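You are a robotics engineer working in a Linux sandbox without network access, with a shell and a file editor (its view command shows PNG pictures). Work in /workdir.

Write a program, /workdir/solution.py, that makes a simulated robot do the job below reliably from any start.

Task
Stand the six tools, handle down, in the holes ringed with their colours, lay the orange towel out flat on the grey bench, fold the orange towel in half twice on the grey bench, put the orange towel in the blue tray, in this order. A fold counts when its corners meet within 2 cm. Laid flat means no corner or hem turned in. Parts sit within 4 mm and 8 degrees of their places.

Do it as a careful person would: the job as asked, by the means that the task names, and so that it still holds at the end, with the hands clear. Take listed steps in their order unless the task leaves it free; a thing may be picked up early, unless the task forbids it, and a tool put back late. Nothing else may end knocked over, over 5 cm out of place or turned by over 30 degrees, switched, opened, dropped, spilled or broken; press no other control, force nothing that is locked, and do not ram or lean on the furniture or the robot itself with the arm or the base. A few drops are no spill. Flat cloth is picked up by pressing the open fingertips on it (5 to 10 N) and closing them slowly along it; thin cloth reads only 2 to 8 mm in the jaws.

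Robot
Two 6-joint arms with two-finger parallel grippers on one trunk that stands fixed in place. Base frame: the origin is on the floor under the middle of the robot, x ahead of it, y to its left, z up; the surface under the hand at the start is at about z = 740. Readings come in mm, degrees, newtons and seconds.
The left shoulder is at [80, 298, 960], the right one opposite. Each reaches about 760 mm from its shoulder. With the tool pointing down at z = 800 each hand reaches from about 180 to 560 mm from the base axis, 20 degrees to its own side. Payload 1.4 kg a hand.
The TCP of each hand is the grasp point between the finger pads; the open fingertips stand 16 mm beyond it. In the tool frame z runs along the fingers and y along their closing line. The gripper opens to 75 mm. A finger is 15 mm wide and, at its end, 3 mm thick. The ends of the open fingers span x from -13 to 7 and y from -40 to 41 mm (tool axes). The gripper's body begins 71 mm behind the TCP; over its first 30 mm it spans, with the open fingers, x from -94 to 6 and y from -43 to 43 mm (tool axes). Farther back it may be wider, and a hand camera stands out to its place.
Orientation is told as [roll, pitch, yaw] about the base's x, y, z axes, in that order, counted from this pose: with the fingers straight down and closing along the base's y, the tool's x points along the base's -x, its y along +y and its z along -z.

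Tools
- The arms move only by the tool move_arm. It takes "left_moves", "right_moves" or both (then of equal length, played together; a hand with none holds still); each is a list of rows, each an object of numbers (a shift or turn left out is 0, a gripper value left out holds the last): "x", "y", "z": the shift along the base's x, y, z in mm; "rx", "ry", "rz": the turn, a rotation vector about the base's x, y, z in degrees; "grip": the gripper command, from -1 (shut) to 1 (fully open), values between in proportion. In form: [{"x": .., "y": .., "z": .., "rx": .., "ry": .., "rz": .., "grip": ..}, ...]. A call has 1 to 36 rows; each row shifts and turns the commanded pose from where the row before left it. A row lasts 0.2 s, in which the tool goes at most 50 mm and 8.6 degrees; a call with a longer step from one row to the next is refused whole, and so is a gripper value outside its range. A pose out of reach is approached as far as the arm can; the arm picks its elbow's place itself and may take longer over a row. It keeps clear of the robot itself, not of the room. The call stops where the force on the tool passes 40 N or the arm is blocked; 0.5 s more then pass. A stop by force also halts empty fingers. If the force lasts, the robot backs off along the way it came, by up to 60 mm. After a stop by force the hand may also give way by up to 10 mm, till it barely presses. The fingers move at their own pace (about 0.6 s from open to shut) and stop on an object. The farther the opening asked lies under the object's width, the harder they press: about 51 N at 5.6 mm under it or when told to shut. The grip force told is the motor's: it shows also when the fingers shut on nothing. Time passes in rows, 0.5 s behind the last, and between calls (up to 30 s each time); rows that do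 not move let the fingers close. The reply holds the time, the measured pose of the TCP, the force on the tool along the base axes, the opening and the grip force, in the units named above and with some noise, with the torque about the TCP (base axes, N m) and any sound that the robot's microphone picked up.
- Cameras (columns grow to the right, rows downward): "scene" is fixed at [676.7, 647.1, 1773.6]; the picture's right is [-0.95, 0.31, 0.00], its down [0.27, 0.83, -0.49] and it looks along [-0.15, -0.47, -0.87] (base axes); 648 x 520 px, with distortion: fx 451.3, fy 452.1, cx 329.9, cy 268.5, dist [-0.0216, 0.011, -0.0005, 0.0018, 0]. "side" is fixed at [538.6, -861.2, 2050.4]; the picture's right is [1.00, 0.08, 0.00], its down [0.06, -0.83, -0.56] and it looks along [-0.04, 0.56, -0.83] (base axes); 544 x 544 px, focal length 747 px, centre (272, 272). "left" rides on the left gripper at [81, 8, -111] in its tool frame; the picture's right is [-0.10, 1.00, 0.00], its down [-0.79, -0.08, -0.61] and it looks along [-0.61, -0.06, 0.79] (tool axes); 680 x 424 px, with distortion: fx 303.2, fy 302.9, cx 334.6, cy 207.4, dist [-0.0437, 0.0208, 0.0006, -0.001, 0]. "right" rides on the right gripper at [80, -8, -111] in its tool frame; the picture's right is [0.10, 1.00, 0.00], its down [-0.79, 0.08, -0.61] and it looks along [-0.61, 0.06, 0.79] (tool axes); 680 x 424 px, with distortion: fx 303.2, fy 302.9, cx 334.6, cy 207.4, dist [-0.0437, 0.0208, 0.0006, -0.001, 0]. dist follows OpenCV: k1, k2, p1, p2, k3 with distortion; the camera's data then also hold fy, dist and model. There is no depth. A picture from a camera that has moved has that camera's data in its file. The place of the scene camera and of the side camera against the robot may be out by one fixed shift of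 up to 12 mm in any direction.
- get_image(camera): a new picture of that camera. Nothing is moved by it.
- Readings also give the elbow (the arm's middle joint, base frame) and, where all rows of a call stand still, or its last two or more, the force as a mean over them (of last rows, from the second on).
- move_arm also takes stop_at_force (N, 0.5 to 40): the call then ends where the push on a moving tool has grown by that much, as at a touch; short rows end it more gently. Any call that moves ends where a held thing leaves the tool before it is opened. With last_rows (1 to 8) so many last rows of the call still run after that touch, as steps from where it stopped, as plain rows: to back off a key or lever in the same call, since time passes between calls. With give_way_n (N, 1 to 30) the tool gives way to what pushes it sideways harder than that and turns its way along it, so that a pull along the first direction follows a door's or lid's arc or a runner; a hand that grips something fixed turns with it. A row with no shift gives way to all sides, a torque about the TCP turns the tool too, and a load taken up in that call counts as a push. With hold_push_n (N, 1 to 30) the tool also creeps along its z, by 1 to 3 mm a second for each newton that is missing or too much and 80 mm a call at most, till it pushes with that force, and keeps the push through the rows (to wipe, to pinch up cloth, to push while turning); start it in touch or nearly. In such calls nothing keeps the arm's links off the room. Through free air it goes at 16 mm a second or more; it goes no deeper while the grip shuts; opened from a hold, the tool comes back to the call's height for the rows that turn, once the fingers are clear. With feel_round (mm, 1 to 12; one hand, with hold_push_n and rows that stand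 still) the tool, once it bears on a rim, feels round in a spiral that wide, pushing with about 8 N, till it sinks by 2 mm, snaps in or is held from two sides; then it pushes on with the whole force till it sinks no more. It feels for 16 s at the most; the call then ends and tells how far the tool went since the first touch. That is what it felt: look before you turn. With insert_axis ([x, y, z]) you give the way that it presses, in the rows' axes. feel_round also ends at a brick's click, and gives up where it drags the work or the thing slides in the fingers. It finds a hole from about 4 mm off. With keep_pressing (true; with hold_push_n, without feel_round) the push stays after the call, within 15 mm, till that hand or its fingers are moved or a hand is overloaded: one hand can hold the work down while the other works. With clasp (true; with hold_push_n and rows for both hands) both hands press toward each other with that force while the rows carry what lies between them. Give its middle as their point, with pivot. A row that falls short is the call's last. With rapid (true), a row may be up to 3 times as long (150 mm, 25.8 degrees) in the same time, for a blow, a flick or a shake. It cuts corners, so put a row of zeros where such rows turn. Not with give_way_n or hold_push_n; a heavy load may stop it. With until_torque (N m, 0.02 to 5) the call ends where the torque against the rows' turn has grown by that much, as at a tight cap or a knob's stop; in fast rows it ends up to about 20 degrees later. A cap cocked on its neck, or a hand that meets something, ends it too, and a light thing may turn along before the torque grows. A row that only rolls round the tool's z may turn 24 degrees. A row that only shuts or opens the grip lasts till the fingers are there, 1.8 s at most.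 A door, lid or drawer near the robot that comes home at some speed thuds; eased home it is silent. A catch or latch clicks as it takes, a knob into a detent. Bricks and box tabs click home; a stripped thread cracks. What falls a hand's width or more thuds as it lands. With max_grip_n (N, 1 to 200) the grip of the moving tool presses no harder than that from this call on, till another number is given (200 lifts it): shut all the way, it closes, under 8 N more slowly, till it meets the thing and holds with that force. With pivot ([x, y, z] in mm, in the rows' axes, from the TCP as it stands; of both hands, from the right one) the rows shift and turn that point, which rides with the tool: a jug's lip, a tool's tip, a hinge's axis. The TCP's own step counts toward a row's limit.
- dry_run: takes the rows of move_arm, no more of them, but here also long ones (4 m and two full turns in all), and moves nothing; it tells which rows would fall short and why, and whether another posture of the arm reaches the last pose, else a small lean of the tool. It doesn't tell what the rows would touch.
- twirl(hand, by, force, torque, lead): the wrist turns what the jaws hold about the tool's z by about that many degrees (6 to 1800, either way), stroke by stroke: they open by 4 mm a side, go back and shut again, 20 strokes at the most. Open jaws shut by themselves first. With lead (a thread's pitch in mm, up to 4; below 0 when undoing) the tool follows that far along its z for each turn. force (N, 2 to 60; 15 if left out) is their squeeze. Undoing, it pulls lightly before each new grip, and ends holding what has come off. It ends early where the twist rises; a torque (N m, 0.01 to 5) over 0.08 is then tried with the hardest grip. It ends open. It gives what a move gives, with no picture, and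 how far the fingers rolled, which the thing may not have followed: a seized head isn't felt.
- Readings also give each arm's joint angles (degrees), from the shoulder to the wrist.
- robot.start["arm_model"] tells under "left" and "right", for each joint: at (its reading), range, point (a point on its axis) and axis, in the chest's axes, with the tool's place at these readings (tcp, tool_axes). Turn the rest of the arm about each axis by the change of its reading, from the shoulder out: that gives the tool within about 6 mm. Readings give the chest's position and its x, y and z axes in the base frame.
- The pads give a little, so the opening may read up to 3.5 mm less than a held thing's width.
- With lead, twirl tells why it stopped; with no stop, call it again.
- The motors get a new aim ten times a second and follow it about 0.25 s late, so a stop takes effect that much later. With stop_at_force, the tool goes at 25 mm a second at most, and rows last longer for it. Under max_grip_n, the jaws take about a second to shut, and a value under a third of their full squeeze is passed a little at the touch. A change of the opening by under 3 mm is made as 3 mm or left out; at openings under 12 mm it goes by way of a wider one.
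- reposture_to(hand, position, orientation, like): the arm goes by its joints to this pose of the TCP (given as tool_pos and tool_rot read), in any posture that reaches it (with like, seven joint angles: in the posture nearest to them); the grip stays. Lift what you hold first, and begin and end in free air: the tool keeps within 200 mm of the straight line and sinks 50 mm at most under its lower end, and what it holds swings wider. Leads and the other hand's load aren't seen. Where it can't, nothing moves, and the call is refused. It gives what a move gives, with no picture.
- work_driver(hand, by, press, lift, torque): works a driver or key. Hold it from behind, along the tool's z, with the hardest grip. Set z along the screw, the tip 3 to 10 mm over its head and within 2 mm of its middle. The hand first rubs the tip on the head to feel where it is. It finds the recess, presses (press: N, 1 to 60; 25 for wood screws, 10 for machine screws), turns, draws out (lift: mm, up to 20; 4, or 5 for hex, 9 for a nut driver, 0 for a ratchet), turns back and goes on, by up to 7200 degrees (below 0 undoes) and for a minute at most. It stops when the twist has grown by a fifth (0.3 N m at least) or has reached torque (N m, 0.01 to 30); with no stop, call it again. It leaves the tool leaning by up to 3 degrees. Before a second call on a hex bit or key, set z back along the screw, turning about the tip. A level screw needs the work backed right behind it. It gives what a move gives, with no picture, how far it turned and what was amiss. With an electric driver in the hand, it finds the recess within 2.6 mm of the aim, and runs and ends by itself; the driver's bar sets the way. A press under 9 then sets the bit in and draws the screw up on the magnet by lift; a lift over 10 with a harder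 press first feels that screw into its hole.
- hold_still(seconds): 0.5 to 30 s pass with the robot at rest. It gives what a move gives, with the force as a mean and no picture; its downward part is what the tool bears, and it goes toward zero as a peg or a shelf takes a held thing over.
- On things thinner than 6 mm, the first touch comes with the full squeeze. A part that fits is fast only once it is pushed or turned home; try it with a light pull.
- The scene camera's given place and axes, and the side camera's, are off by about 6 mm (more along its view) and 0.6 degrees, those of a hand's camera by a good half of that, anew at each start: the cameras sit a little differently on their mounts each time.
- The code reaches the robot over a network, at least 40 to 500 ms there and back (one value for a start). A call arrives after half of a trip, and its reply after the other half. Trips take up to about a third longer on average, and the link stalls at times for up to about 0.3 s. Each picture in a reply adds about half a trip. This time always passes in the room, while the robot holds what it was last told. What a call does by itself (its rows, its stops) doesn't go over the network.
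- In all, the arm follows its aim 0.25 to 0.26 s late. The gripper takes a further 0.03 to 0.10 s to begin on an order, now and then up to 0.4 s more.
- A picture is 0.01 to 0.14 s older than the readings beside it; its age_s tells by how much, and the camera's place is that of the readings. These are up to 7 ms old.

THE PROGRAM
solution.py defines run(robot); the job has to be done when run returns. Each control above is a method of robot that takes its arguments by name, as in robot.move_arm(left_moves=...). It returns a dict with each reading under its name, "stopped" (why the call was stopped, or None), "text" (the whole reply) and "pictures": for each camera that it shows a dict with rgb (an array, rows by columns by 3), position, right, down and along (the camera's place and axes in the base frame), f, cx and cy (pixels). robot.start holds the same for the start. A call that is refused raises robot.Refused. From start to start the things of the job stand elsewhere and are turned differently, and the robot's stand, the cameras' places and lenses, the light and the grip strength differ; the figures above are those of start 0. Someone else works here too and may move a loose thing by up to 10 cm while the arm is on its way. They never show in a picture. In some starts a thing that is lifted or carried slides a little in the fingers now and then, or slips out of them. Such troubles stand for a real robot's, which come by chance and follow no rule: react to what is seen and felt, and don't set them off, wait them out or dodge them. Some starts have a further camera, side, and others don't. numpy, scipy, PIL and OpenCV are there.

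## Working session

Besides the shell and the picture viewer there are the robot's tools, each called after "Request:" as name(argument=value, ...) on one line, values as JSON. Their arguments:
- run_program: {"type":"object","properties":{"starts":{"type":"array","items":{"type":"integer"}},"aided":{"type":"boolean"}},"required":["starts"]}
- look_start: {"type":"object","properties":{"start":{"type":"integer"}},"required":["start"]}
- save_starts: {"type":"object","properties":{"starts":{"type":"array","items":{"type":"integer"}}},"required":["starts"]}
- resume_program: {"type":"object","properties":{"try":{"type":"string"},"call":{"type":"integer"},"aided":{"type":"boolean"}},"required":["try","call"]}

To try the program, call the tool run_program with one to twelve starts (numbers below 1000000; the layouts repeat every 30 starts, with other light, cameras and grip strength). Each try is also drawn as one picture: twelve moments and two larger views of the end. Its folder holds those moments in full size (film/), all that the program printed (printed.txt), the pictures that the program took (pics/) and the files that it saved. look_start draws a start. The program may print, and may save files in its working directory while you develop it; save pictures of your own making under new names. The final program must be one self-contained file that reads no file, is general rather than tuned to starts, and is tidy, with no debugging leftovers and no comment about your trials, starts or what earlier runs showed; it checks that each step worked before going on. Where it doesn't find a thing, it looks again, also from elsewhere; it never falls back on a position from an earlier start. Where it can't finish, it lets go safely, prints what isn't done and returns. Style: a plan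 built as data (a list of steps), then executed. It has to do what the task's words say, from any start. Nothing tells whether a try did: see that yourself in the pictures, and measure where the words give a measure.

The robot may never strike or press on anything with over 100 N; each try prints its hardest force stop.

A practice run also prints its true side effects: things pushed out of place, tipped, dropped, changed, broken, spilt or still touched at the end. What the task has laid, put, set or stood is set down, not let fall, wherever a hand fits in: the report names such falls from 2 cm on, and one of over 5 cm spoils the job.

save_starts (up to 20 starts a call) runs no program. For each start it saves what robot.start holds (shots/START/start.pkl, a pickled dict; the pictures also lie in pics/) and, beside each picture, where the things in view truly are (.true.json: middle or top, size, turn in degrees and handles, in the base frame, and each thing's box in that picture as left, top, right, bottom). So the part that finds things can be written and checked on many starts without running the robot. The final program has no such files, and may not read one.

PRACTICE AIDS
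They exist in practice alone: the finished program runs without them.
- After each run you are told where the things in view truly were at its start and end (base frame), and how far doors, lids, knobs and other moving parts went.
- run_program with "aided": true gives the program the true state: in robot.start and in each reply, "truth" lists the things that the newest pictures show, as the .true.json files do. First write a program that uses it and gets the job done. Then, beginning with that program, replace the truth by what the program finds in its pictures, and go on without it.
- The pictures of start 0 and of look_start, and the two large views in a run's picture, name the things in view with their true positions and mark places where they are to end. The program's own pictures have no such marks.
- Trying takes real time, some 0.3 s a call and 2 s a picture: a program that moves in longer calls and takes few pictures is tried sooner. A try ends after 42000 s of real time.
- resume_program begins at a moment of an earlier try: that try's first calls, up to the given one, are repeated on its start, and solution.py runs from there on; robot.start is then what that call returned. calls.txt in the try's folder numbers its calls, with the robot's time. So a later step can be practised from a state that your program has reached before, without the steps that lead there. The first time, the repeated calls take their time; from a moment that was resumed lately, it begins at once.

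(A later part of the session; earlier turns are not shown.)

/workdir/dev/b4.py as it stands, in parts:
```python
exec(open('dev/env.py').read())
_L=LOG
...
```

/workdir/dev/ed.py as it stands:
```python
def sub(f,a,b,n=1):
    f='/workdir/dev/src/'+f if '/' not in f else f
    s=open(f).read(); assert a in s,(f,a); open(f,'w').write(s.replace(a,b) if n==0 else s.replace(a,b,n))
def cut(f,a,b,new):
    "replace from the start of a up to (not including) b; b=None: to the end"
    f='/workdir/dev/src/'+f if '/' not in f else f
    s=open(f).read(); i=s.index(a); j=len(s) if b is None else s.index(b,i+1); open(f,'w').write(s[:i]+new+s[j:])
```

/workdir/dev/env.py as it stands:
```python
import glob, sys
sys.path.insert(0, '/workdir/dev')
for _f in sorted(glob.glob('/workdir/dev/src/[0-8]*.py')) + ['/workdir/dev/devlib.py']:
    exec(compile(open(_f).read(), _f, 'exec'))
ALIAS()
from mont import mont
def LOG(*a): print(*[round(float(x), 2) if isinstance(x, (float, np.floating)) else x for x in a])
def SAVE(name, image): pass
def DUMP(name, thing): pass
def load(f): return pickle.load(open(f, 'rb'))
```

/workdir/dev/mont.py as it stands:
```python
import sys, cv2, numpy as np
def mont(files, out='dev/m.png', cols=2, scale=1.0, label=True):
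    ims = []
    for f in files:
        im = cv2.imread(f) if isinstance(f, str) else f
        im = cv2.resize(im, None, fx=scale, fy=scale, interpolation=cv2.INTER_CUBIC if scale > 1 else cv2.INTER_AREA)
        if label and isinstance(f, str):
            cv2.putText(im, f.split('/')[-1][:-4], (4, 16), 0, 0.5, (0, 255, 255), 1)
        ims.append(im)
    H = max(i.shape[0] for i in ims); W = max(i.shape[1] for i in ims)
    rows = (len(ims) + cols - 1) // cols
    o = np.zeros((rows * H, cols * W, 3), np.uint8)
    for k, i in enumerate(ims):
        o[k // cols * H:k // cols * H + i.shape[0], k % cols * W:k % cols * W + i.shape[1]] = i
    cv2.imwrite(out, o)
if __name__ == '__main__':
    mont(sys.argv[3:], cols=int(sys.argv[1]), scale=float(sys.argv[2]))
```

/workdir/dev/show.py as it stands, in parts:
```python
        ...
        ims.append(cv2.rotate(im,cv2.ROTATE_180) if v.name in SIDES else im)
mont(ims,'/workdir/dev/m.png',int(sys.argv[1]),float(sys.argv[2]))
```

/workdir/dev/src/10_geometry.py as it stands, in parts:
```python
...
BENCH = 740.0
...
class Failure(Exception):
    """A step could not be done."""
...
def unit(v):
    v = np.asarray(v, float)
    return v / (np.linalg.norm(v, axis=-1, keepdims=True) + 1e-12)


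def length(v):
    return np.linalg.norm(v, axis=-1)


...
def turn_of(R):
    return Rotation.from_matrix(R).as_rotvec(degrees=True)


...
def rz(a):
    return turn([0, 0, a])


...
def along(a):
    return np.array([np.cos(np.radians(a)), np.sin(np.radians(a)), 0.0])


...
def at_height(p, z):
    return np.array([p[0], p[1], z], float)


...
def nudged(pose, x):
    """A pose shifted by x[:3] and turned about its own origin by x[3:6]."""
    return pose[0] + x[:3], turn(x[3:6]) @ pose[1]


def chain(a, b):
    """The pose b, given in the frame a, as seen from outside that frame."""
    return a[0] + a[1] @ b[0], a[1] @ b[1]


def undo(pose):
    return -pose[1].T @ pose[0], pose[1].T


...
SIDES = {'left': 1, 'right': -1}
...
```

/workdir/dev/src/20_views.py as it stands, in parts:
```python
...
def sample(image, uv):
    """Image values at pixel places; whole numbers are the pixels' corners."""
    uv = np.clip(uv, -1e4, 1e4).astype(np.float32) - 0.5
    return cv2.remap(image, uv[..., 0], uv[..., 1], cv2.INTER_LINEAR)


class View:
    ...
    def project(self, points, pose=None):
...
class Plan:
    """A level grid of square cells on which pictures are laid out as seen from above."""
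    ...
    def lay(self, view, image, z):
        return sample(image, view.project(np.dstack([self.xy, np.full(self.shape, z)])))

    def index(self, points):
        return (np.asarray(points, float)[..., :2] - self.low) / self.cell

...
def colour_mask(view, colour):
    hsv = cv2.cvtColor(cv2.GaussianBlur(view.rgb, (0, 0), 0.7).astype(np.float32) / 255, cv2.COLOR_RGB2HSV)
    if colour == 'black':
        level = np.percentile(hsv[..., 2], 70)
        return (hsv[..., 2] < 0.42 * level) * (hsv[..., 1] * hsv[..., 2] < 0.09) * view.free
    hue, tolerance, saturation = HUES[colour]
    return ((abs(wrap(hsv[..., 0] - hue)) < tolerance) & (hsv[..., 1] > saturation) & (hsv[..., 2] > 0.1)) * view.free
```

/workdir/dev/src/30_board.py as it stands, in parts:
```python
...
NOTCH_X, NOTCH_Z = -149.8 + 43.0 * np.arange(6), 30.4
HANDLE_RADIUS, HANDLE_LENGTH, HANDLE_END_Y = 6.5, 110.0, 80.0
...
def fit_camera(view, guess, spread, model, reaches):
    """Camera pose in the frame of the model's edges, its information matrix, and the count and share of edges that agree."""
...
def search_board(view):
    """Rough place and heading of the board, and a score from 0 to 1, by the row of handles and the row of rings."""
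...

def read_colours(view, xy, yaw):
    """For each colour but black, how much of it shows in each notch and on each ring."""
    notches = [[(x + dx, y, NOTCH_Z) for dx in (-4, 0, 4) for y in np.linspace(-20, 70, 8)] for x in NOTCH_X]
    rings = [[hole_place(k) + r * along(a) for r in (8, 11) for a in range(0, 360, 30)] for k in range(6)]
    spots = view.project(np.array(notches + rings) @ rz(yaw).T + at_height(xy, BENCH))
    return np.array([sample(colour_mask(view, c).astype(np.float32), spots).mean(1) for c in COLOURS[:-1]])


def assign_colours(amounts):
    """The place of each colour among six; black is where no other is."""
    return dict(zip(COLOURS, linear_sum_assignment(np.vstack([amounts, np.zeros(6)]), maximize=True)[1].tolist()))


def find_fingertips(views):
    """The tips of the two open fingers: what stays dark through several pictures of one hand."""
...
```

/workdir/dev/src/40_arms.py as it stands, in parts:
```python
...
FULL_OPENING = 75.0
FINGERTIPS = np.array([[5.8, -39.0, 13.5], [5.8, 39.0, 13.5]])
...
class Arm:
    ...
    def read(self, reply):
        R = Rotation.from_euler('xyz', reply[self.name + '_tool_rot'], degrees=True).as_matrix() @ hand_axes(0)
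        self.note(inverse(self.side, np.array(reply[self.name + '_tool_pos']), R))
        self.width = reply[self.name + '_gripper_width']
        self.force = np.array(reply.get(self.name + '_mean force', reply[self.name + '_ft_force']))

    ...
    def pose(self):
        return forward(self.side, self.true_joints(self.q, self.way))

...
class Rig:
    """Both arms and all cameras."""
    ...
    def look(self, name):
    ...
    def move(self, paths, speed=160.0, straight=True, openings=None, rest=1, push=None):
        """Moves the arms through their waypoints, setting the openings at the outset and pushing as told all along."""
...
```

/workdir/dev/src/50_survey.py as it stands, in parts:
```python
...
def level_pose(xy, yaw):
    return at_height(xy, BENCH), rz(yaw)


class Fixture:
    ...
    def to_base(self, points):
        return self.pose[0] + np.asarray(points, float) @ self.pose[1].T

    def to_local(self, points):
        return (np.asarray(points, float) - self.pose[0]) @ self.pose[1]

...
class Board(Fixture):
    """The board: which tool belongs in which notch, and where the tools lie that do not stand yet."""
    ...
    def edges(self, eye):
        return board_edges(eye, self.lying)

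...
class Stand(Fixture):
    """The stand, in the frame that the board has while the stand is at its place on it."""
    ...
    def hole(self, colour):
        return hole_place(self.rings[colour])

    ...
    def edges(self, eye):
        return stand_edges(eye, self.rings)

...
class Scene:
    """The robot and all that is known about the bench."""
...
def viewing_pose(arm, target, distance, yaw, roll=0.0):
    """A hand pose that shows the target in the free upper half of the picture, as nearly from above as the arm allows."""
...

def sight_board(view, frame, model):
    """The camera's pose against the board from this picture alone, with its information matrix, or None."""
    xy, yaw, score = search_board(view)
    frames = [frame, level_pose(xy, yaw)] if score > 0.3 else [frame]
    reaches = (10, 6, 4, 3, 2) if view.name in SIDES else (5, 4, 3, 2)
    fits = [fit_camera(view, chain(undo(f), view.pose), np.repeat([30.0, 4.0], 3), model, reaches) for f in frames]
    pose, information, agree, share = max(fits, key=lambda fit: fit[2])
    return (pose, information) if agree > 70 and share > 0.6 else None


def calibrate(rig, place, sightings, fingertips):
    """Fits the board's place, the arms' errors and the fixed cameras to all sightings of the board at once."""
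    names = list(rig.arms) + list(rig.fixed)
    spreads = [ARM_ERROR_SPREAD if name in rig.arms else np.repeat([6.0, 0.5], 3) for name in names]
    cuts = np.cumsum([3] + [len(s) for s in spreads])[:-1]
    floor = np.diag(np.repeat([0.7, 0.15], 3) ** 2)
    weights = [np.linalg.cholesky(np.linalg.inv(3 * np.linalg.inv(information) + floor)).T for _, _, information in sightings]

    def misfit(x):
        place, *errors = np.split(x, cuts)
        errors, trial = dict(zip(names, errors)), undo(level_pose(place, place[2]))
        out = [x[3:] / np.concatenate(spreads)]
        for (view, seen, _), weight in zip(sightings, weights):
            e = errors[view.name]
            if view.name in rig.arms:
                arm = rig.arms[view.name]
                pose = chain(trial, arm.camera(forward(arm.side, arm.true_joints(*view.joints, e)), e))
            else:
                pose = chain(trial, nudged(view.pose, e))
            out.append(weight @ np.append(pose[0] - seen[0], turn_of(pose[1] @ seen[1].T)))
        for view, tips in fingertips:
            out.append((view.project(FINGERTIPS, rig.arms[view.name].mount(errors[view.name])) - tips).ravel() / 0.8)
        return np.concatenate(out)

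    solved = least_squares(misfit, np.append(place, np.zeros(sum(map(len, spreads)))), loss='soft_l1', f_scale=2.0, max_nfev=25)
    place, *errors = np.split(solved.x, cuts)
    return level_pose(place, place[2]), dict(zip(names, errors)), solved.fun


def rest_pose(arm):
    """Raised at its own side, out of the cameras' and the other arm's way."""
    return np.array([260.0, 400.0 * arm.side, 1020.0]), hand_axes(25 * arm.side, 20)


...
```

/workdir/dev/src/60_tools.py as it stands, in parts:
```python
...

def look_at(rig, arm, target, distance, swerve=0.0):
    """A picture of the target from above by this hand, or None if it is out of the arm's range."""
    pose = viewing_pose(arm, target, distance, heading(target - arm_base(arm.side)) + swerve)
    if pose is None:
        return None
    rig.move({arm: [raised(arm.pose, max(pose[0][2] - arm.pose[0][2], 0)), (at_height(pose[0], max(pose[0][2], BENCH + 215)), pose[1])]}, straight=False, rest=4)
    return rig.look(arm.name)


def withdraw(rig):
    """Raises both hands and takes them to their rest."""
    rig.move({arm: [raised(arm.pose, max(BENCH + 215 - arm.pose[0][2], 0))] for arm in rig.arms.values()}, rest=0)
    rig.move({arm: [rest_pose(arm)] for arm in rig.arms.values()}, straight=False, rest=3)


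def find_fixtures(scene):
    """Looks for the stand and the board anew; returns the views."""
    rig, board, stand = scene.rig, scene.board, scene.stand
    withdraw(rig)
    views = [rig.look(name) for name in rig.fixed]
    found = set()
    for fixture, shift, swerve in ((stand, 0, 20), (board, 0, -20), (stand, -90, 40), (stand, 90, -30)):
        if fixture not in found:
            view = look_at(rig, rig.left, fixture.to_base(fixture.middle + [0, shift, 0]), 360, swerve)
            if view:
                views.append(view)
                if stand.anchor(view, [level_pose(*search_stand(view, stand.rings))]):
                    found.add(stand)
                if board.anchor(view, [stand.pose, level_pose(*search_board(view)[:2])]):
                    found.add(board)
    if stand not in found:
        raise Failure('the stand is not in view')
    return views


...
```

```bash
cd /workdir; echo == 9; sed -n '2,400p' runs/010_start9/log.txt | grep -vE "settled|grasp" | cut -c1-150 | head -48; echo == 8; grep -E "TROUBLE|STANDS|down [89]" runs/010_start8/log.txt | cut -c1-90
```

```text
== 9
  44.9 #25 checkpoint surveyed
  44.9 #25 green
  62.8 #28    anchor Board left 110 0.76 [-0.6 -0.7 -0.2]
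  62.8 #28   lying [-0.2  0.2 -0.3] [ 20.1 -53.7   0.2] 1.0 0.96
  83.0 #40    anchor Stand right 94 0.82 [ 1.9  4.2 21.4]
  83.0 #40    anchor Stand left 2 0.02 None
  83.0 #40   measured 0.34 0.68 [52.8 -0.5 30.5] [-51.7   0.4 -24.6] over hole [-0.5 -8.5 -3.3] [-1.4  1.7 57.3] True
  86.8 #44    anchor Stand right 90 0.79 [-0.  -1.   0.4]
  86.8 #44    anchor Stand left 3 0.03 None
  86.8 #44   measured 0.32 0.68 [50.  -0.4 26.7] [-52.2   0.4 -23.7] over hole [-2.6  0.9  7.9] [ 2.2  1.  57.2] True
  89.4 #47    anchor Stand right 87 0.76 [-0.3  0.   0. ]
  89.4 #47    anchor Stand left 3 0.03 None
  89.4 #47   measured 0.35 0.76 [48.  -0.7 30.6] [-49.7   0.8 -28.6] over hole [4.  0.  3.3] [-3.8  1.4 57.2] True
  94.7 #52    anchor Stand right 92 0.81 [-0.1 -0.4  0.1]
  94.7 #52    anchor Stand left 6 0.06 None
  94.7 #52   measured 0.33 0.75 [53.  -0.3 25.9] [-52.    0.6 -24. ] over hole [-7.   0.5  1.3] [ 6.4  1.3 56.9] True
 100.2 #57    anchor Stand right 87 0.76 [ 0.3 -0.   0.1]
 100.2 #57    anchor Stand left 1 0.01 None
 100.2 #57   measured 0.35 0.8 [49.6 -0.5 28.1] [-51.5   0.5 -25.1] over hole [ 3.1 -1.1  5.7] [-0.8  1.4 57.3] True
 107.2 #64    anchor Stand right 88 0.77 [ 0.  -0.4  0. ]
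 107.2 #64    anchor Stand left 2 0.02 None
 107.2 #64   measured 0.37 0.72 [49.2 -0.6 29.1] [-51.    0.6 -26.2] over hole [0.5 0.5 2.3] [-0.3  0.9 57.3] True
 114.3 #71    anchor Stand right 88 0.77 [ 0.3 -0.   0.1]
 114.3 #71    anchor Stand left 5 0.05 None
 114.3 #71   measured 0.36 0.71 [49.5 -0.6 28.8] [-51.    0.6 -26.2] over hole [-1.1  0.2  2.8] [ 0.5  0.6 57.3] True
 123.2 #77   down 8 [ -3.2   1.  -12.2] [-0.  -0.3  1.7]
 126.2 #79   down 31.0 [  1.4  -0.5 -24.9] [-2.9 -1.   5.3]
 130.3 #82    anchor Stand right 91 0.8 [ 0.1 -0.1 -0. ]
 130.3 #82   STANDS green 0.44 [(4, 760.0)]
 130.3 #82 TROUBLE green it does not stand in its hole
 141.1 #88    anchor Stand left 117 0.97 [ -2.9  -0.5 -21.9]
 141.1 #88    anchor Board left 49 0.86 [ 1.   2.9 -1.3]
 147.4 #90    anchor Stand right 36 0.32 None
 161.6 #95   candidate [612. 328. 783.] 88 0.23 [612.5 356.  747. ] [-3.9  0.9 57.2]
 187.0 #107   candidate [612. 328. 783.] 88 0.24 [615.7 368.6 744.9] [-6.1 -7.  56.5]
 197.2 #111   candidate [656. 356. 771.] 160 0.25 [599.2 365.5 799.8] [ 41.7 -34.2 -19.4]
 197.2 #111 TROUBLE green it is nowhere to be seen
 207.2 #117    anchor Stand left 116 0.97 [ 0.1  0.6 -0.2]
 207.2 #117    anchor Board left 56 0.97 [ 1.1  3.2 -1.3]
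 213.5 #119    anchor Stand right 37 0.32 None
 227.9 #124   candidate [612. 328. 783.] 88 0.22 [612.9 364.2 742.4] [-4.  -4.4 57. ]
 253.9 #136   candidate [612. 328. 783.] 88 0.17 [608.2 358.6 743.7] [-1.7 -1.1 57.3]
 264.3 #140   candidate [656. 356. 771.] 160 0.25 [676.9 297.8 794.6] [-43.1  37.7   1.2]
 264.3 #140 TROUBLE green it is nowhere to be seen
 274.6 #146    anchor Stand left 117 0.97 [ 0.  -0.7 -0. ]
 274.6 #146    anchor Board left 53 0.93 [-0.  -0.5 -0. ]
 280.8 #148    anchor Stand right 39 0.34 None
 295.0 #153   candidate [612. 328. 783.] 88 0.21 [607.  359.1 739.8] [-0.5 -1.1 57.3]
== 8
  99.6 #50   down 8 [-1.  -0.7 -9.7] [ 0.5 -0.   2.2]
 107.1 #55   STANDS green 0.98 [(1, 760.0)]
 156.2 #88   down 8 [-0.5 -0.7 -9.3] [ 0.9 -0.7  2.1]
 163.8 #93   STANDS purple 0.96 [(0, 760.0)]
 210.6 #124   down 8 [ -1.3  -0.4 -10.7] [ 0.8 -0.3  1.7]
 217.9 #129   STANDS yellow 0.96 [(1, 760.0)]
 279.1 #172   down 8 [ -1.1   0.2 -10.4] [ 0.4 -0.6  2.1]
 286.4 #177   STANDS black 0.99 [(0, 760.0)]
 331.2 #205   down 8 [ -0.5   0.  -11.1] [ 0.2 -0.4  1.7]
 338.7 #210   STANDS blue 0.94 [(0, 760.0)]
 383.7 #238   down 8 [ -1.7   0.1 -10.9] [ 0.1 -0.1  2.3]
 390.6 #243   STANDS red 0.99 [(1, 760.0)]
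```

```bash
cd /workdir && head -1 runs/010_start9/log.txt; head -1 runs/010_start8/log.txt | cut -c1-130; cat > dev/b5.py <<'E'
exec(open('dev/env.py').read())
views,stand,held,colour,arm=load('runs/010_start9/d001_held.pkl')
ims=[]
for v in views:
    im=v.rgb[...,::-1].copy()
    for u in v.project(stand.to_base(stand.edges(stand.to_local(v.pose[0]))[0])): cv2.circle(im,tuple(np.round(u-.5).astype(int)),1,(0,0,255),-1)
    ims.append(cv2.rotate(im,cv2.ROTATE_180)); print(v.joints)
mont(ims,'dev/m.png',2,1)
E
python3 dev/b5.py
```

```text
  44.9 #25 survey 13 ['s', 's', 'l', 'l', 'l', 'l', 'l', 'l'] 2 [500.3 264.  740. ] 20.45 cost 40.64 94 {'left': array([ 0.1, -0.5,  0.4,  0.5, -1.1, -2.1,  5.6,  2.6, -5.2,  0. , -0.4, -0.1,  0. ]), 'right': array([ 0. ,  0. ,  0. ,  0. , -0. , -0. ,  1.3,  4.8,  3.2, -0. ,  0.1, -0.2,  0. ]), 'scene': array([-0.1, -5.5, -4. , -0.1,  0.4,  0. ]), 'side': array([ -0.5,  -3.7, -11.8,  -0. ,   0.3,   0.4])}
  46.5 #25 survey 13 ['s', 'l', 'r', 'r', 'r', 'r', 'r', 'l', 'l', 'l', 'l', 'l'] 2 [431.  248.4 740. ] -20.25 cost 1634.16 118 {'
(array([ 30.5,  59.4,  39.3,  41.5, -34.7, -35.2]), array([ 0.8,  0.8, -0.1, -1. , -1. , -1. ]))
(array([  0.9,  34.4, 112.9, -34.9, -16.6,  -5.4]), array([ 1. ,  0.5,  0.7, -1. , -0.2, -0.9]))
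```

View /workdir/dev/m.png

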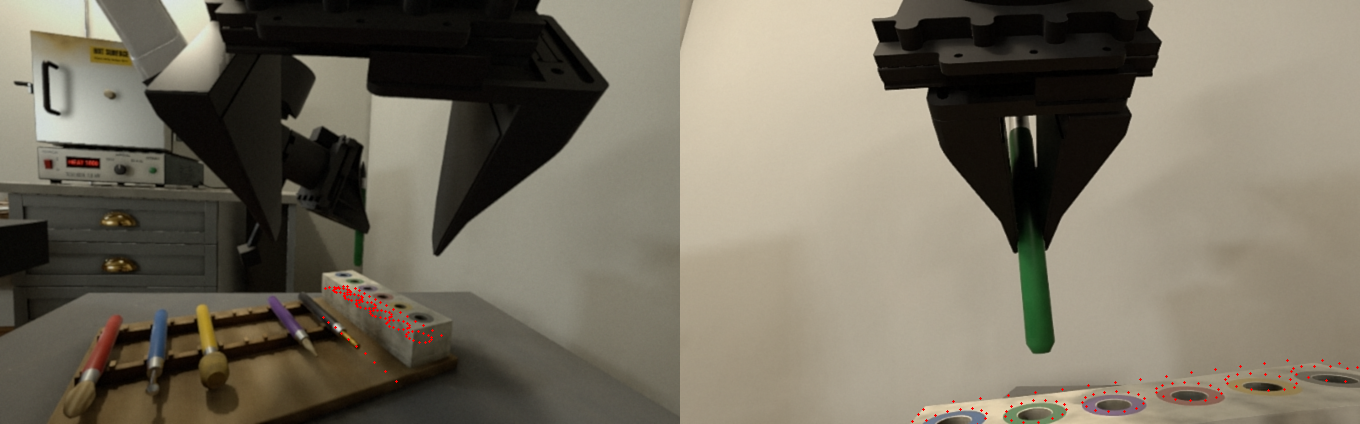

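```bash
cd /workdir && ls runs/010_start9/pics | head -8; cat >> dev/env.py <<'E'
import json
def picture_of(f):
    p = json.load(open(f[:-4] + '.json')); p['rgb'] = cv2.imread(f)[..., ::-1].copy(); return p
class Replay:
    "gives the pictures of a run in their order"
    def __init__(self, run):
        self.start = load('/workdir/shots/%s/start.pkl' % run.split('start')[1])
        self.files = [f for f in sorted(glob.glob('/workdir/runs/%s/pics/*.png' % run)) if not os.path.basename(f).startswith('000')]
    def get_image(self, camera):
        f = self.files.pop(0); assert camera in os.path.basename(f), (f, camera)
        return {'pictures': {camera: picture_of(f)}}
def survey_views(run, n=14):
    r = Replay(run); rig = Rig(r); views = []
    while len(views) < n:
        name = os.path.basename(r.files[0])[:-4].split('_')[-1]
        if name == 'right' and len(views) > 4 and views[-1].name == 'left': break
        views.append(rig.look(name))
    return rig, views
E
cat > dev/b6.py <<'E'
exec(open('dev/env.py').read())
ims=[]
for run in sys.argv[1:]:
    rig,views=survey_views(run,13)
    scene=load(glob.glob(f'runs/{run}/cp_2?.pkl')[0])[0]; board,stand=scene.board,scene.stand
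    model=lambda eye: np.hstack([board.edges(eye), stand.edges(eye)])
    for v in views:
        xy,yaw,score=search_board(v)
        out=[]
        for f in (board.pose,level_pose(xy,yaw)):
            g=chain(undo(f),v.pose)
            pose,info,agree,share=fit_camera(v,g,np.repeat([30.,4],3),model,(10,6,4,3,2) if v.name in SIDES else (5,4,3,2))
            g=chain(undo(board.pose),v.pose)
            out+=[agree,round(share,2),pose[0]-g[0],turn_of(pose[1]@g[1].T)]
        print(run,v.name,xy,yaw,round(score,2),*out)
        if v.name=='right' and run==sys.argv[1]:
            im=v.rgb[...,::-1].copy()
            for u in v.project(model(pose[0])[0],pose): cv2.circle(im,tuple(np.round(u-.5).astype(int)),1,(0,0,255),-1)
            ims.append(cv2.rotate(im,cv2.ROTATE_180))
mont(ims[:4],'dev/m.png',2,0.9)
E
python3 dev/b6.py 010_start9 010_start8
```

```text
000_left.json
000_left.png
000_right.json
000_right.png
000_scene.json
000_scene.png
000_side.json
000_side.png
010_start9 scene [508. 278.] 21 0.56 245 0.91 [  0.9 -10.5  -8.5] [0.3 0.5 0.2] 245 0.91 [  0.2 -10.2  -8.7] [0.3 0.5 0.1]
010_start9 side [496. 258.] 21 0.96 263 0.97 [ -1.2  -3.6 -12.8] [0.1 0.4 0.4] 263 0.97 [ -1.2  -3.6 -12.8] [0.1 0.4 0.4]
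010_start9 left [504. 250.] 18 0.83 229 0.94 [-10.2  -0.1   2.9] [0.1 0.1 2.7] 229 0.94 [-10.2  -0.1   2.9] [0.1 0.1 2.7]
010_start9 right [396. 246.] 15 0.53 57 0.25 [ 18.4 -21.5   5.9] [1.6 2.2 1.5] 50 0.19 [103.1 -56.3   4.6] [ 1.5 -0.4  5.2]
010_start9 right [388. 234.] 15 0.53 82 0.35 [ 42.1  -5.8 -17.2] [0.5 3.3 0.7] 53 0.29 [131.6 -45.4  -3.6] [5.9 2.9 3.9]
010_start9 right [308. 234.] 21 0.38 47 0.2 [ 47.9 -36.5  25.9] [0.9 8.5 2.2] 30 0.11 [179.6 -52.2 -18.7] [ 3.8  0.1 -1.8]
010_start9 right [312. 234.] 21 0.37 47 0.23 [ 17.  -23.2  13. ] [ 1.5  5.1 -0.2] 30 0.11 [167.4 -51.5  15.2] [-1.1 -0.8 -2.1]
010_start9 right [392. 238.] 15 0.55 68 0.26 [12.4  4.4 11.1] [-2.9  1.8 -0. ] 53 0.2 [111.9 -45.1 -13.1] [ 2.2 -1.8  6.3]
010_start9 left [504. 254.] 21 0.67 238 0.98 [-8.   2.3  7.4] [ 0.9 -0.8  2.1] 238 0.98 [-8.   2.3  7.4] [ 0.9 -0.8  2.1]
010_start9 left [504. 258.] 21 0.71 228 0.95 [-7.7  6.4  8.9] [ 0.4 -0.7  2.2] 227 0.95 [-7.7  6.4  8.9] [ 0.4 -0.7  2.2]
010_start9 left [508. 254.] 18 0.39 158 0.93 [-6.1  1.3  8.4] [1.1 0.2 2.4] 158 0.93 [-6.1  1.3  8.4] [1.1 0.2 2.4]
010_start9 left [508. 254.] 18 0.63 202 0.94 [-2.7 -3.6  3. ] [ 1.6 -0.4  2.2] 202 0.94 [-2.7 -3.6  3. ] [ 1.6 -0.4  2.2]
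010_start9 left [508. 258.] 18 0.72 232 0.94 [-4.  -1.7  3.3] [0.7 0.3 2.7] 231 0.93 [-4.  -1.7  3.3] [0.7 0.3 2.7]
010_start8 scene [420. 274.] -15 0.73 97 0.36 [ 23.9 -15.5 -50.1] [1.9 1.3 1.3] 161 0.59 [ -57.8 -100.7  -25.1] [ 3.7 -2.4 -2.5]
010_start8 side [452. 234.] -21 0.77 157 0.59 [ 19.8 -40.8 -64.5] [ 0.7 -1.3  0.7] 216 0.81 [-16.5  -7.2  -5.1] [0.2 0.  0.2]
010_start8 left [432. 246.] -24 0.79 257 0.99 [0.3 0.6 1.7] [-1.5  0.5  1.3] 257 0.99 [0.3 0.6 1.7] [-1.5  0.5  1.3]
010_start8 right [448. 270.] -18 0.62 205 0.9 [-5.4  1.5 -6.7] [-1.9  0.2 -0.4] 205 0.9 [-5.4  1.5 -6.7] [-1.9  0.2 -0.4]
010_start8 right [444. 274.] -18 0.66 126 0.52 [ 0.  23.2 -8.5] [-1.   0.6 -0.5] 221 0.91 [-1.6  2.3 -5.1] [-1.7  0.7 -0.9]
010_start8 right [440. 298.] -15 0.65 155 0.62 [-4.3 32.5 -5.4] [-2.3 -0.  -1.1] 120 0.46 [-27.3 -64.2 -38.7] [ 5.2 -1.7 -4.2]
010_start8 right [444. 302.] -15 0.6 163 0.63 [-4.2 33.5 -4.1] [-2.4  0.8 -0.8] 203 0.88 [-3.5 -0.7 -5.1] [-2.3  0.9 -0.7]
010_start8 right [448. 270.] -21 0.57 212 0.95 [-3.1  0.9 -8.1] [-1.8  0.  -0.7] 210 0.94 [-3.1  0.9 -8.1] [-1.8  0.  -0.7]
010_start8 left [436. 246.] -21 0.89 248 0.99 [ 0.8 -1.4  1.8] [0.3 1.1 1.1] 248 0.99 [ 0.8 -1.4  1.8] [0.3 1.1 1.1]
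010_start8 left [436. 246.] -24 0.59 199 0.99 [-1.5 -2.   2.3] [0.4 1.1 1.1] 199 0.99 [-1.5 -2.   2.3] [0.4 1.1 1.1]
010_start8 left [436. 246.] -21 0.61 190 0.88 [1.1 1.  1.6] [-0.1  1.3  1.3] 190 0.88 [1.1 1.  1.6] [-0.1  1.3  1.3]
010_start8 left [436. 246.] -21 0.81 211 0.87 [ 0.5  3.7 -1.9] [-0.   1.1  1.2] 211 0.87 [ 0.5  3.7 -1.9] [-0.   1.1  1.2]
010_start8 left [436. 246.] -21 0.71 222 0.92 [ 1.6  3.5 -1.2] [-0.6  1.3  1.2] 222 0.92 [ 1.6  3.5 -1.2] [-0.6  1.3  1.2]
```

View /workdir/dev/m.png

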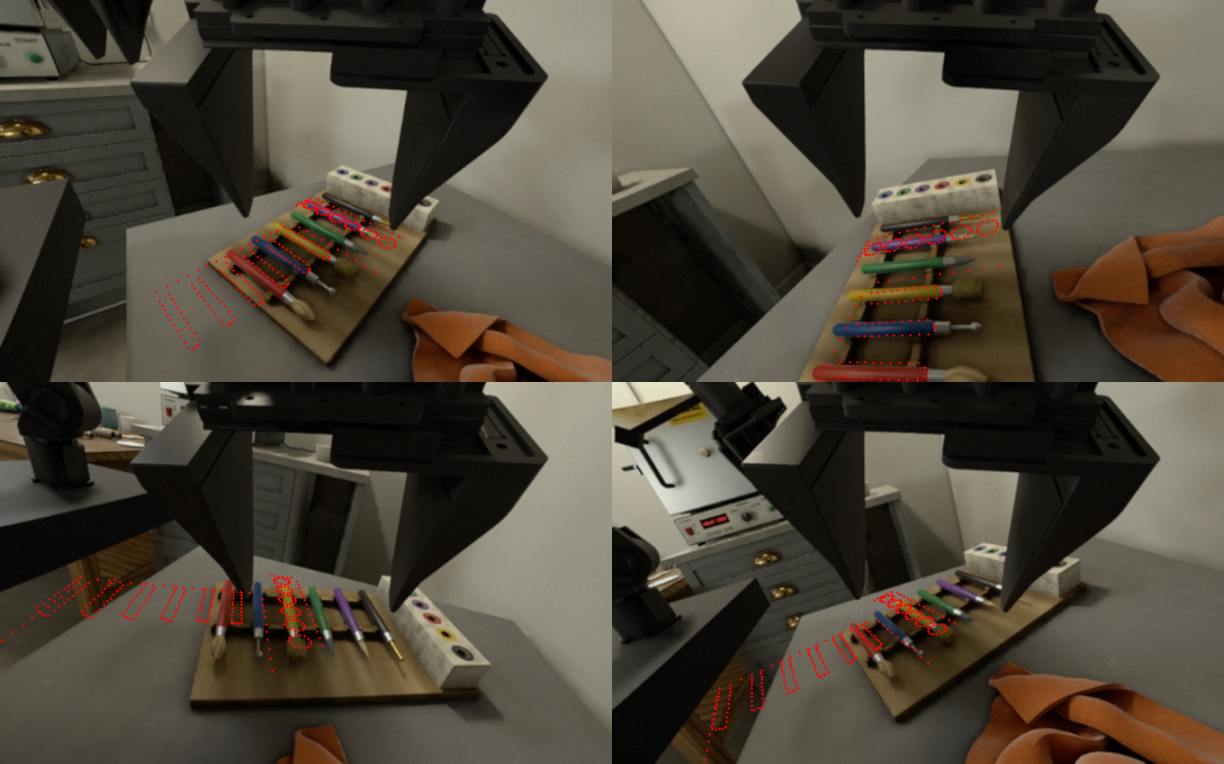

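```bash
cd /workdir && python3 - <<'E'
import sys; sys.path.insert(0,'/workdir/dev')
from ed import *
sub('30_board.py','def read_colours','''def align_colours(view, pose, marks, reach=70):
    """The camera's pose, turned so that the points marked for each colour fall on that colour."""
    layers = {}
    for colour in marks:
        mask = colour_mask(view, colour).astype(np.float32)
        layers[colour] = cv2.GaussianBlur(mask, (0, 0), 2.0) - cv2.GaussianBlur(mask, (0, 0), 9.0)
    shifts = np.stack(np.meshgrid(*[np.arange(-reach, reach + 1, 2.0)] * 2), -1).reshape(-1, 1, 2)
    best = (-np.inf, None, None)
    for roll in (0, -2, 2, -4, 4, -6, 6):
        rolled = pose[0], pose[1] @ rz(roll)
        score = sum(np.sqrt(np.maximum(sample(layers[c], view.project(points, rolled) + shifts).mean(1), 0)) for c, points in marks.items())
        best = max(best, (score.max(), rolled, shifts[score.argmax()]), key=lambda b: b[0])
    points = np.vstack(list(marks.values()))
    rays = view.rays(view.project(points, best[1]) + best[2]) @ view.pose[1]
    return pose[0], Rotation.align_vectors(unit(points - pose[0]), rays)[0].as_matrix()


def read_colours''')
cut('50_survey.py','def sight_board','def calibrate','''def sight_board(view, board, stand):
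    """The camera's pose against the untouched board from this picture alone, with its information matrix, or None."""
    marks = {c: np.array([end + s * axis for s in np.linspace(8, HANDLE_LENGTH - 8, 8)] + [stand.hole(c) + 10 * along(a) for a in range(0, 360, 60)])
             for c, (end, axis) in board.lying.items() if c != 'black'}
    pose = align_colours(view, chain(undo(board.pose), view.pose), marks)
    for spread, reaches in (((10.0, 1.5), (8, 5, 3) if view.name in SIDES else (4, 3)), ((30.0, 4.0), (3, 2))):
        pose, information, agree, share = fit_camera(view, pose, np.repeat(spread, 3), lambda eye: np.hstack([board.edges(eye), stand.edges(eye)]), reaches)
    LOG('  sight', view.name, agree, share)
    return (pose, information) if agree > 70 and share > 0.7 else None


''')
sub('50_survey.py','''    solved = least_squares(misfit, np.append(place, np.zeros(sum(map(len, spreads)))), loss='soft_l1', f_scale=2.0, max_nfev=25)
''','''    solved = least_squares(misfit, np.append(place, np.zeros(sum(map(len, spreads)))), loss='soft_l1', f_scale=2.0, max_nfev=25)
    misses = length(solved.fun[len(solved.x) - 3:][:6 * len(sightings)].reshape(-1, 6))
    if misses.max() > 8 and len(sightings) > 6:
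        return calibrate(rig, place, [s for s, miss in zip(sightings, misses) if miss < misses.max()], fingertips)
''')
cut('50_survey.py','def survey',None,'''# Looks at the board by each hand: the place along it, the distance, the hand's heading and its roll.
SURVEY_SHOTS = {'left': ((-20, 330, 0, 0), (20, 260, -45, 10), (60, 250, 30, -12), (-60, 260, 85, 0), (10, 250, 70, -25), (0, 280, 110, 15)),
                'right': ((-20, 430, 55, 0), (30, 380, 25, 20), (0, 380, 95, -10), (-30, 420, 75, 15), (0, 400, 45, -15), (20, 330, 65, 5))}


def locate_board(rig):
    """The rough frame of the board, from the fixed cameras and, if need be, from several places of the left hand."""
    views = [rig.look(name) for name in list(rig.fixed) + ['left']]
    for xy in ((430, 280), (430, 80), (560, 400), None):
        place, yaw, score = max((search_board(view) for view in views), key=lambda found: found[2])
        if score > 0.45 or xy is None and score > 0.3:
            return level_pose(place, yaw), views
        views += [view for view in [xy and look_at(rig, rig.left, at_height(xy, BENCH), 400)] if view]
    raise Failure('the tool board is not in view')


def survey(scene):
    """Finds the board, reads its colours, looks at it from several sides with each hand, and calibrates."""
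    rig = scene.rig
    rig.move({arm: [rest_pose(arm)] for arm in rig.arms.values()}, straight=False, openings=dict.fromkeys(rig.arms.values(), FULL_OPENING), rest=3)
    for attempt in range(3):
        frame, views = locate_board(rig)
        for arm in (rig.right, rig.left):
            for x, distance, yaw, roll in SURVEY_SHOTS[arm.name]:
                pose = viewing_pose(arm, frame[0] + frame[1] @ [x, 0, NOTCH_Z], distance - 25 * attempt, yaw + 7 * attempt, roll)
                if pose is not None:
                    rig.move({arm: [pose]}, straight=False, rest=4)
                    views.append(rig.look(arm.name))
            if arm is rig.right:
                rig.move({arm: [rest_pose(arm)]}, straight=False)
        if learn_from(scene, views) or attempt == 2 and scene.board:
            return
        withdraw(rig)
    raise Failure('the tool board cannot be made out')


def learn_from(scene, views):
    """Reads the colours' order and calibrates; tells whether each hand saw the board often enough."""
    rig = scene.rig
    found = [(view, *search_board(view)) for view in views if view.name == 'left']
    place = np.median([(*xy, yaw) for _, xy, yaw, _ in found], axis=0)
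    amounts = sum(score * (length(xy - place[:2]) < 25) * read_colours(view, xy, yaw) for view, xy, yaw, score in found)
    board, stand = Board(level_pose(place, place[2]), assign_colours(amounts[:, :6])), Stand(None, assign_colours(amounts[:, 6:]))
    sightings = [(view, *seen) for view in views for seen in [sight_board(view, board, stand)] if seen]
    counts = [sum(view.name == name for view, _, _ in sightings) for name in SIDES]
    if counts[0] < 2:
        return False
    fingertips = []
    for arm in rig.arms.values():
        own = [view for view in views if view.name == arm.name]
        tips = find_fingertips(own) if len(own) > 3 else None
        if tips is not None and length(tips - own[0].project(FINGERTIPS, arm.given_mount)).max() < 30:
            fingertips.append((own[0], tips))
    board.pose, errors, fun = calibrate(rig, place, sightings, fingertips)
    stand.pose, scene.board, scene.stand = board.pose, board, stand
    for name, error in errors.items():
        if name in rig.arms:
            rig.arms[name].errors = error
        else:
            rig.fixed[name] = nudged(rig.fixed[name], error)
    LOG('survey', len(views), ''.join(v.name[0] for v, _, _ in sightings), len(fingertips), board.pose[0], board.yaw, 'cost', (fun ** 2).sum(), len(fun), errors)
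    return min(counts) >= 3
''')
s=open('/workdir/dev/src/60_tools.py').read()
i=s.index('def look_at'); j=s.index('def find_fixtures')
blk=s[i:j]; open('/workdir/dev/src/60_tools.py','w').write(s[:i]+s[j:])
sub('50_survey.py','# Looks at the board by each hand',blk+'# Looks at the board by each hand')
E
cat > dev/b6.py <<'E'
exec(open('dev/env.py').read())
out=[]
def LOG(*a):
    if 'sight' in a[0]: out.append('%s%d/%.2f'%(a[1][0],a[2],a[3]))
    else: print(' '.join(out),'\n   ',*a[1:4],a[4],round(a[5],1),round(a[7]),a[8],'\n    L',a[9]['left'],'R',a[9]['right']); out.clear()
for run in sys.argv[1:]:
    rig,views=survey_views(run,13)
    scene=Scene.__new__(Scene); scene.rig=rig
    t=time.time(); learn_from(scene,views); print('   ',run,round(time.time()-t,1),list(scene.board.notches.values()),list(scene.stand.rings.values()))
E
python3 dev/b6.py 010_start{9,8} 009_start{5,6,7} 008_start{0,2,3,4}
```

```text
s245/0.91 s263/0.97 l228/0.93 r205/0.91 r237/0.88 r212/0.93 r165/0.87 r234/0.91 l238/0.98 l228/0.95 l157/0.93 l202/0.94 l232/0.94 
    13 sslrrrrrlllll 2 [500. 260. 740.] 20.0 113 124 
    L [-0.4 -0.6  0.4  0.5 -1.1 -2.1  5.2  2.5 -4.8  0.  -0.4 -0.1  0. ] R [ 0.1  1.1 -0.7  2.4  1.6  0.6  1.4  4.7  2.6 -0.1  0.1 -0.2 -0.1]
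    010_start9 5.6 [0, 1, 2, 3, 4, 5] [2, 5, 1, 4, 3, 0]
s235/0.86 s217/0.81 l257/0.99 r205/0.90 r221/0.91 r236/0.91 r203/0.88 r212/0.95 l247/0.98 l199/0.99 l190/0.88 l211/0.87 l222/0.93 
    13 sslrrrrrlllll 2 [431.2 248.4 740. ] -20.1 91 124 
    L [ 0.1  0.2 -0.4  1.3 -0.4 -1.4 -2.4  0.9  0.8  0.   0.   0.2  0.2] R [-0.1  1.1 -0.4  1.   0.4  0.4 -0.2  2.7  2.1 -0.1  0.3  0.  -0.1]
    010_start8 5.9 [0, 1, 2, 3, 4, 5] [2, 5, 1, 4, 3, 0]
s254/0.93 s237/0.87 l184/0.98 r243/0.96 r230/0.96 r210/0.91 r184/0.87 r239/0.92 l226/0.98 l204/0.97 l176/0.92 l135/0.51 l249/0.95 
    13 sslrrrrrllll 2 [371.3 239.8 740. ] -3.2 83 118 
    L [-0.6 -0.6  0.3 -1.9  1.6  2.7  1.9  1.3 -6.6  0.3 -0.2  0.1 -0.2] R [ 0.   0.7 -0.5  1.5  4.4 -0.3 -2.3  1.9 -1.9  0.1 -0.4  0.1 -0.1]
    009_start5 6.7 [0, 1, 2, 3, 4, 5] [2, 5, 1, 4, 3, 0]
s248/0.91 s274/0.97 l257/1.00 r219/0.94 r223/0.93 r216/0.84 r198/0.85 r216/0.85 l235/0.97 l196/0.93 l181/0.90 l235/0.94 l220/0.91 
    13 sslrrrrrlllll 2 [467.  313.5 740. ] -6.1 109 124 
    L [-0.4 -0.3  0.3 -0.6 -1.6 -1.1  0.6  2.6  1.8 -0.2  0.2  0.1  0.1] R [ 0.1  0.8 -0.6 -0.5  0.5  1.7 -0.6  0.9 -2.4  0.1 -0.1 -0.  -0.1]
    009_start6 5.9 [0, 1, 2, 3, 4, 5] [2, 5, 1, 4, 3, 0]
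s259/0.95 s263/0.92 l214/0.98 r231/0.98 r219/0.94 r233/0.91 r178/0.85 r225/0.90 l245/0.98 l217/0.94 l174/0.94 l209/0.94 l226/0.92 
    13 sslrrrrrlllll 2 [438.6 276.  740. ] 8.9 108 124 
    L [ 0.9  0.  -0.   2.4  0.4 -1.6  3.3 -3.4 -0.6 -0.2  0.1  0.   0.2] R [ 1.5  0.4 -0.  -0.2  1.8  0.1 -0.7  3.4  4.2  0.4  0.3  0.2 -0. ]
    009_start7 5.7 [0, 1, 2, 3, 4, 5] [2, 5, 1, 4, 3, 0]
s257/0.94 s279/0.99 l235/0.97 r217/0.96 r217/0.93 r246/0.92 r185/0.90 r231/0.94 l239/0.96 l230/0.97 l175/0.94 l233/0.94 l230/0.93 
    13 sslrrrrrlllll 2 [487.6 257.  740. ] 6.1 95 124 
    L [-0.4 -0.5  0.4 -0.7 -0.8  1.1 -0.3  2.   2.2  0.1  0.1 -0.1  0. ] R [-0.5  1.1 -1.5  1.4 -0.2 -1.4  1.3 -1.  -8.2  0.  -0.1 -0.1 -0.1]
    008_start0 5.1 [0, 1, 2, 3, 4, 5] [2, 5, 1, 4, 3, 0]
s248/0.91 s241/0.89 l227/0.99 r227/0.94 r206/0.95 r222/0.85 r201/0.86 r234/0.89 l242/0.98 l200/0.91 l180/0.92 l217/0.93 l236/0.96 
    13 sslrrrrrlllll 1 [391.2 261.  740. ] -2.6 118 120 
    L [ 1.4  0.   0.1  1.2  1.4  2.1  4.8  3.  -4.   0.2  0.2  0.2  0.1] R [ 1.9  0.3  0.9 -3.8  1.3  2.2  0.9 -0.5 -2.6  0.3 -0.7  0.1  0. ]
    008_start2 6.6 [0, 1, 2, 3, 4, 5] [2, 5, 1, 4, 3, 0]
s251/0.92 s260/0.96 l224/0.97 r205/0.88 r225/0.93 r216/0.88 r181/0.83 r208/0.89 l248/0.95 l211/0.96 l179/0.88 l229/0.89 l219/0.90 
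    13 sslrrrrrlllll 2 [385.8 253.7 740. ] -7.9 83 124 
    L [-0.4  0.1 -0.   1.5 -1.1  2.7 -0.  -2.1 -0.8  0.1 -0.1  0.1  0.1] R [ 0.1  1.4 -1.   2.1  0.2 -1.3 -6.5 -0.3  1.4  0.  -0.1 -0.  -0. ]
    008_start3 6.5 [0, 1, 2, 3, 4, 5] [2, 5, 1, 4, 3, 0]
s243/0.85 s279/0.98 l244/0.99 r214/0.92 r226/0.89 r203/0.81 r176/0.87 r206/0.83 l245/0.96 l213/0.96 l191/0.98 l218/0.92 l216/0.90 
    13 sslrrrrrlllll 2 [465.5 344.6 740. ] 3.0 110 124 
    L [-0.2 -0.2  0.7  2.7 -2.6 -2.5  3.3  0.3 -1.1 -0.  -0.4 -0.1  0.1] R [ 0.5  0.5  0.   1.3 -0.   1.2  2.3 -1.2 -2.4  0.1  0.1 -0.  -0. ]
    008_start4 5.7 [0, 1, 2, 3, 4, 5] [2, 5, 1, 4, 3, 0]
```

```bash
cd /workdir && cat > dev/b7.py <<'E'
exec(open('dev/env.py').read())
def LOG(*a): pass
ims=[]
for run in ['009_start6','008_start0']:
    rig,views=survey_views(run,13)
    scene=Scene.__new__(Scene); scene.rig=rig; learn_from(scene,views)
    plan=Plan((200,-480),(820,420),1.4)
    for v in views[:2]:
        v.pose=rig.fixed[v.name]
        im=plan.lay(v,v.rgb[...,::-1].copy(),BENCH+3)[::-1,::-1].copy()
        for x in range(200,821,100):
            for y in range(-400,421,100):
                i,j=plan.index([x,y]); cv2.drawMarker(im,(int(plan.shape[1]-1-j),int(plan.shape[0]-1-i)),(255,255,255),cv2.MARKER_CROSS,5)
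        ims.append(im)
mont(ims,'dev/m.png',2,1)
t=json.load(open('shots/6/pics/000_scene.true.json')); print([o for o in (t if isinstance(t,list) else t['things']) if 'towel' in o['name']])
E
python3 dev/b7.py
```

```text
[{'name': 'orange towel', 'centre': [459.0, 23.0, 762.0], 'corners': [[465.0, 159.0, 758.0], [365.0, 32.0, 758.0], [422.0, -79.0, 755.0], [578.0, -75.0, 747.0]], 'top_z': 806.0, 'own_corners': [[385.0, 69.0, 743.0], [453.0, -39.0, 745.0], [578.0, -75.0, 747.0], [444.0, 84.0, 764.0]], 'lies_open': 0.3, 'box': [315, 232, 419, 340]}]
```

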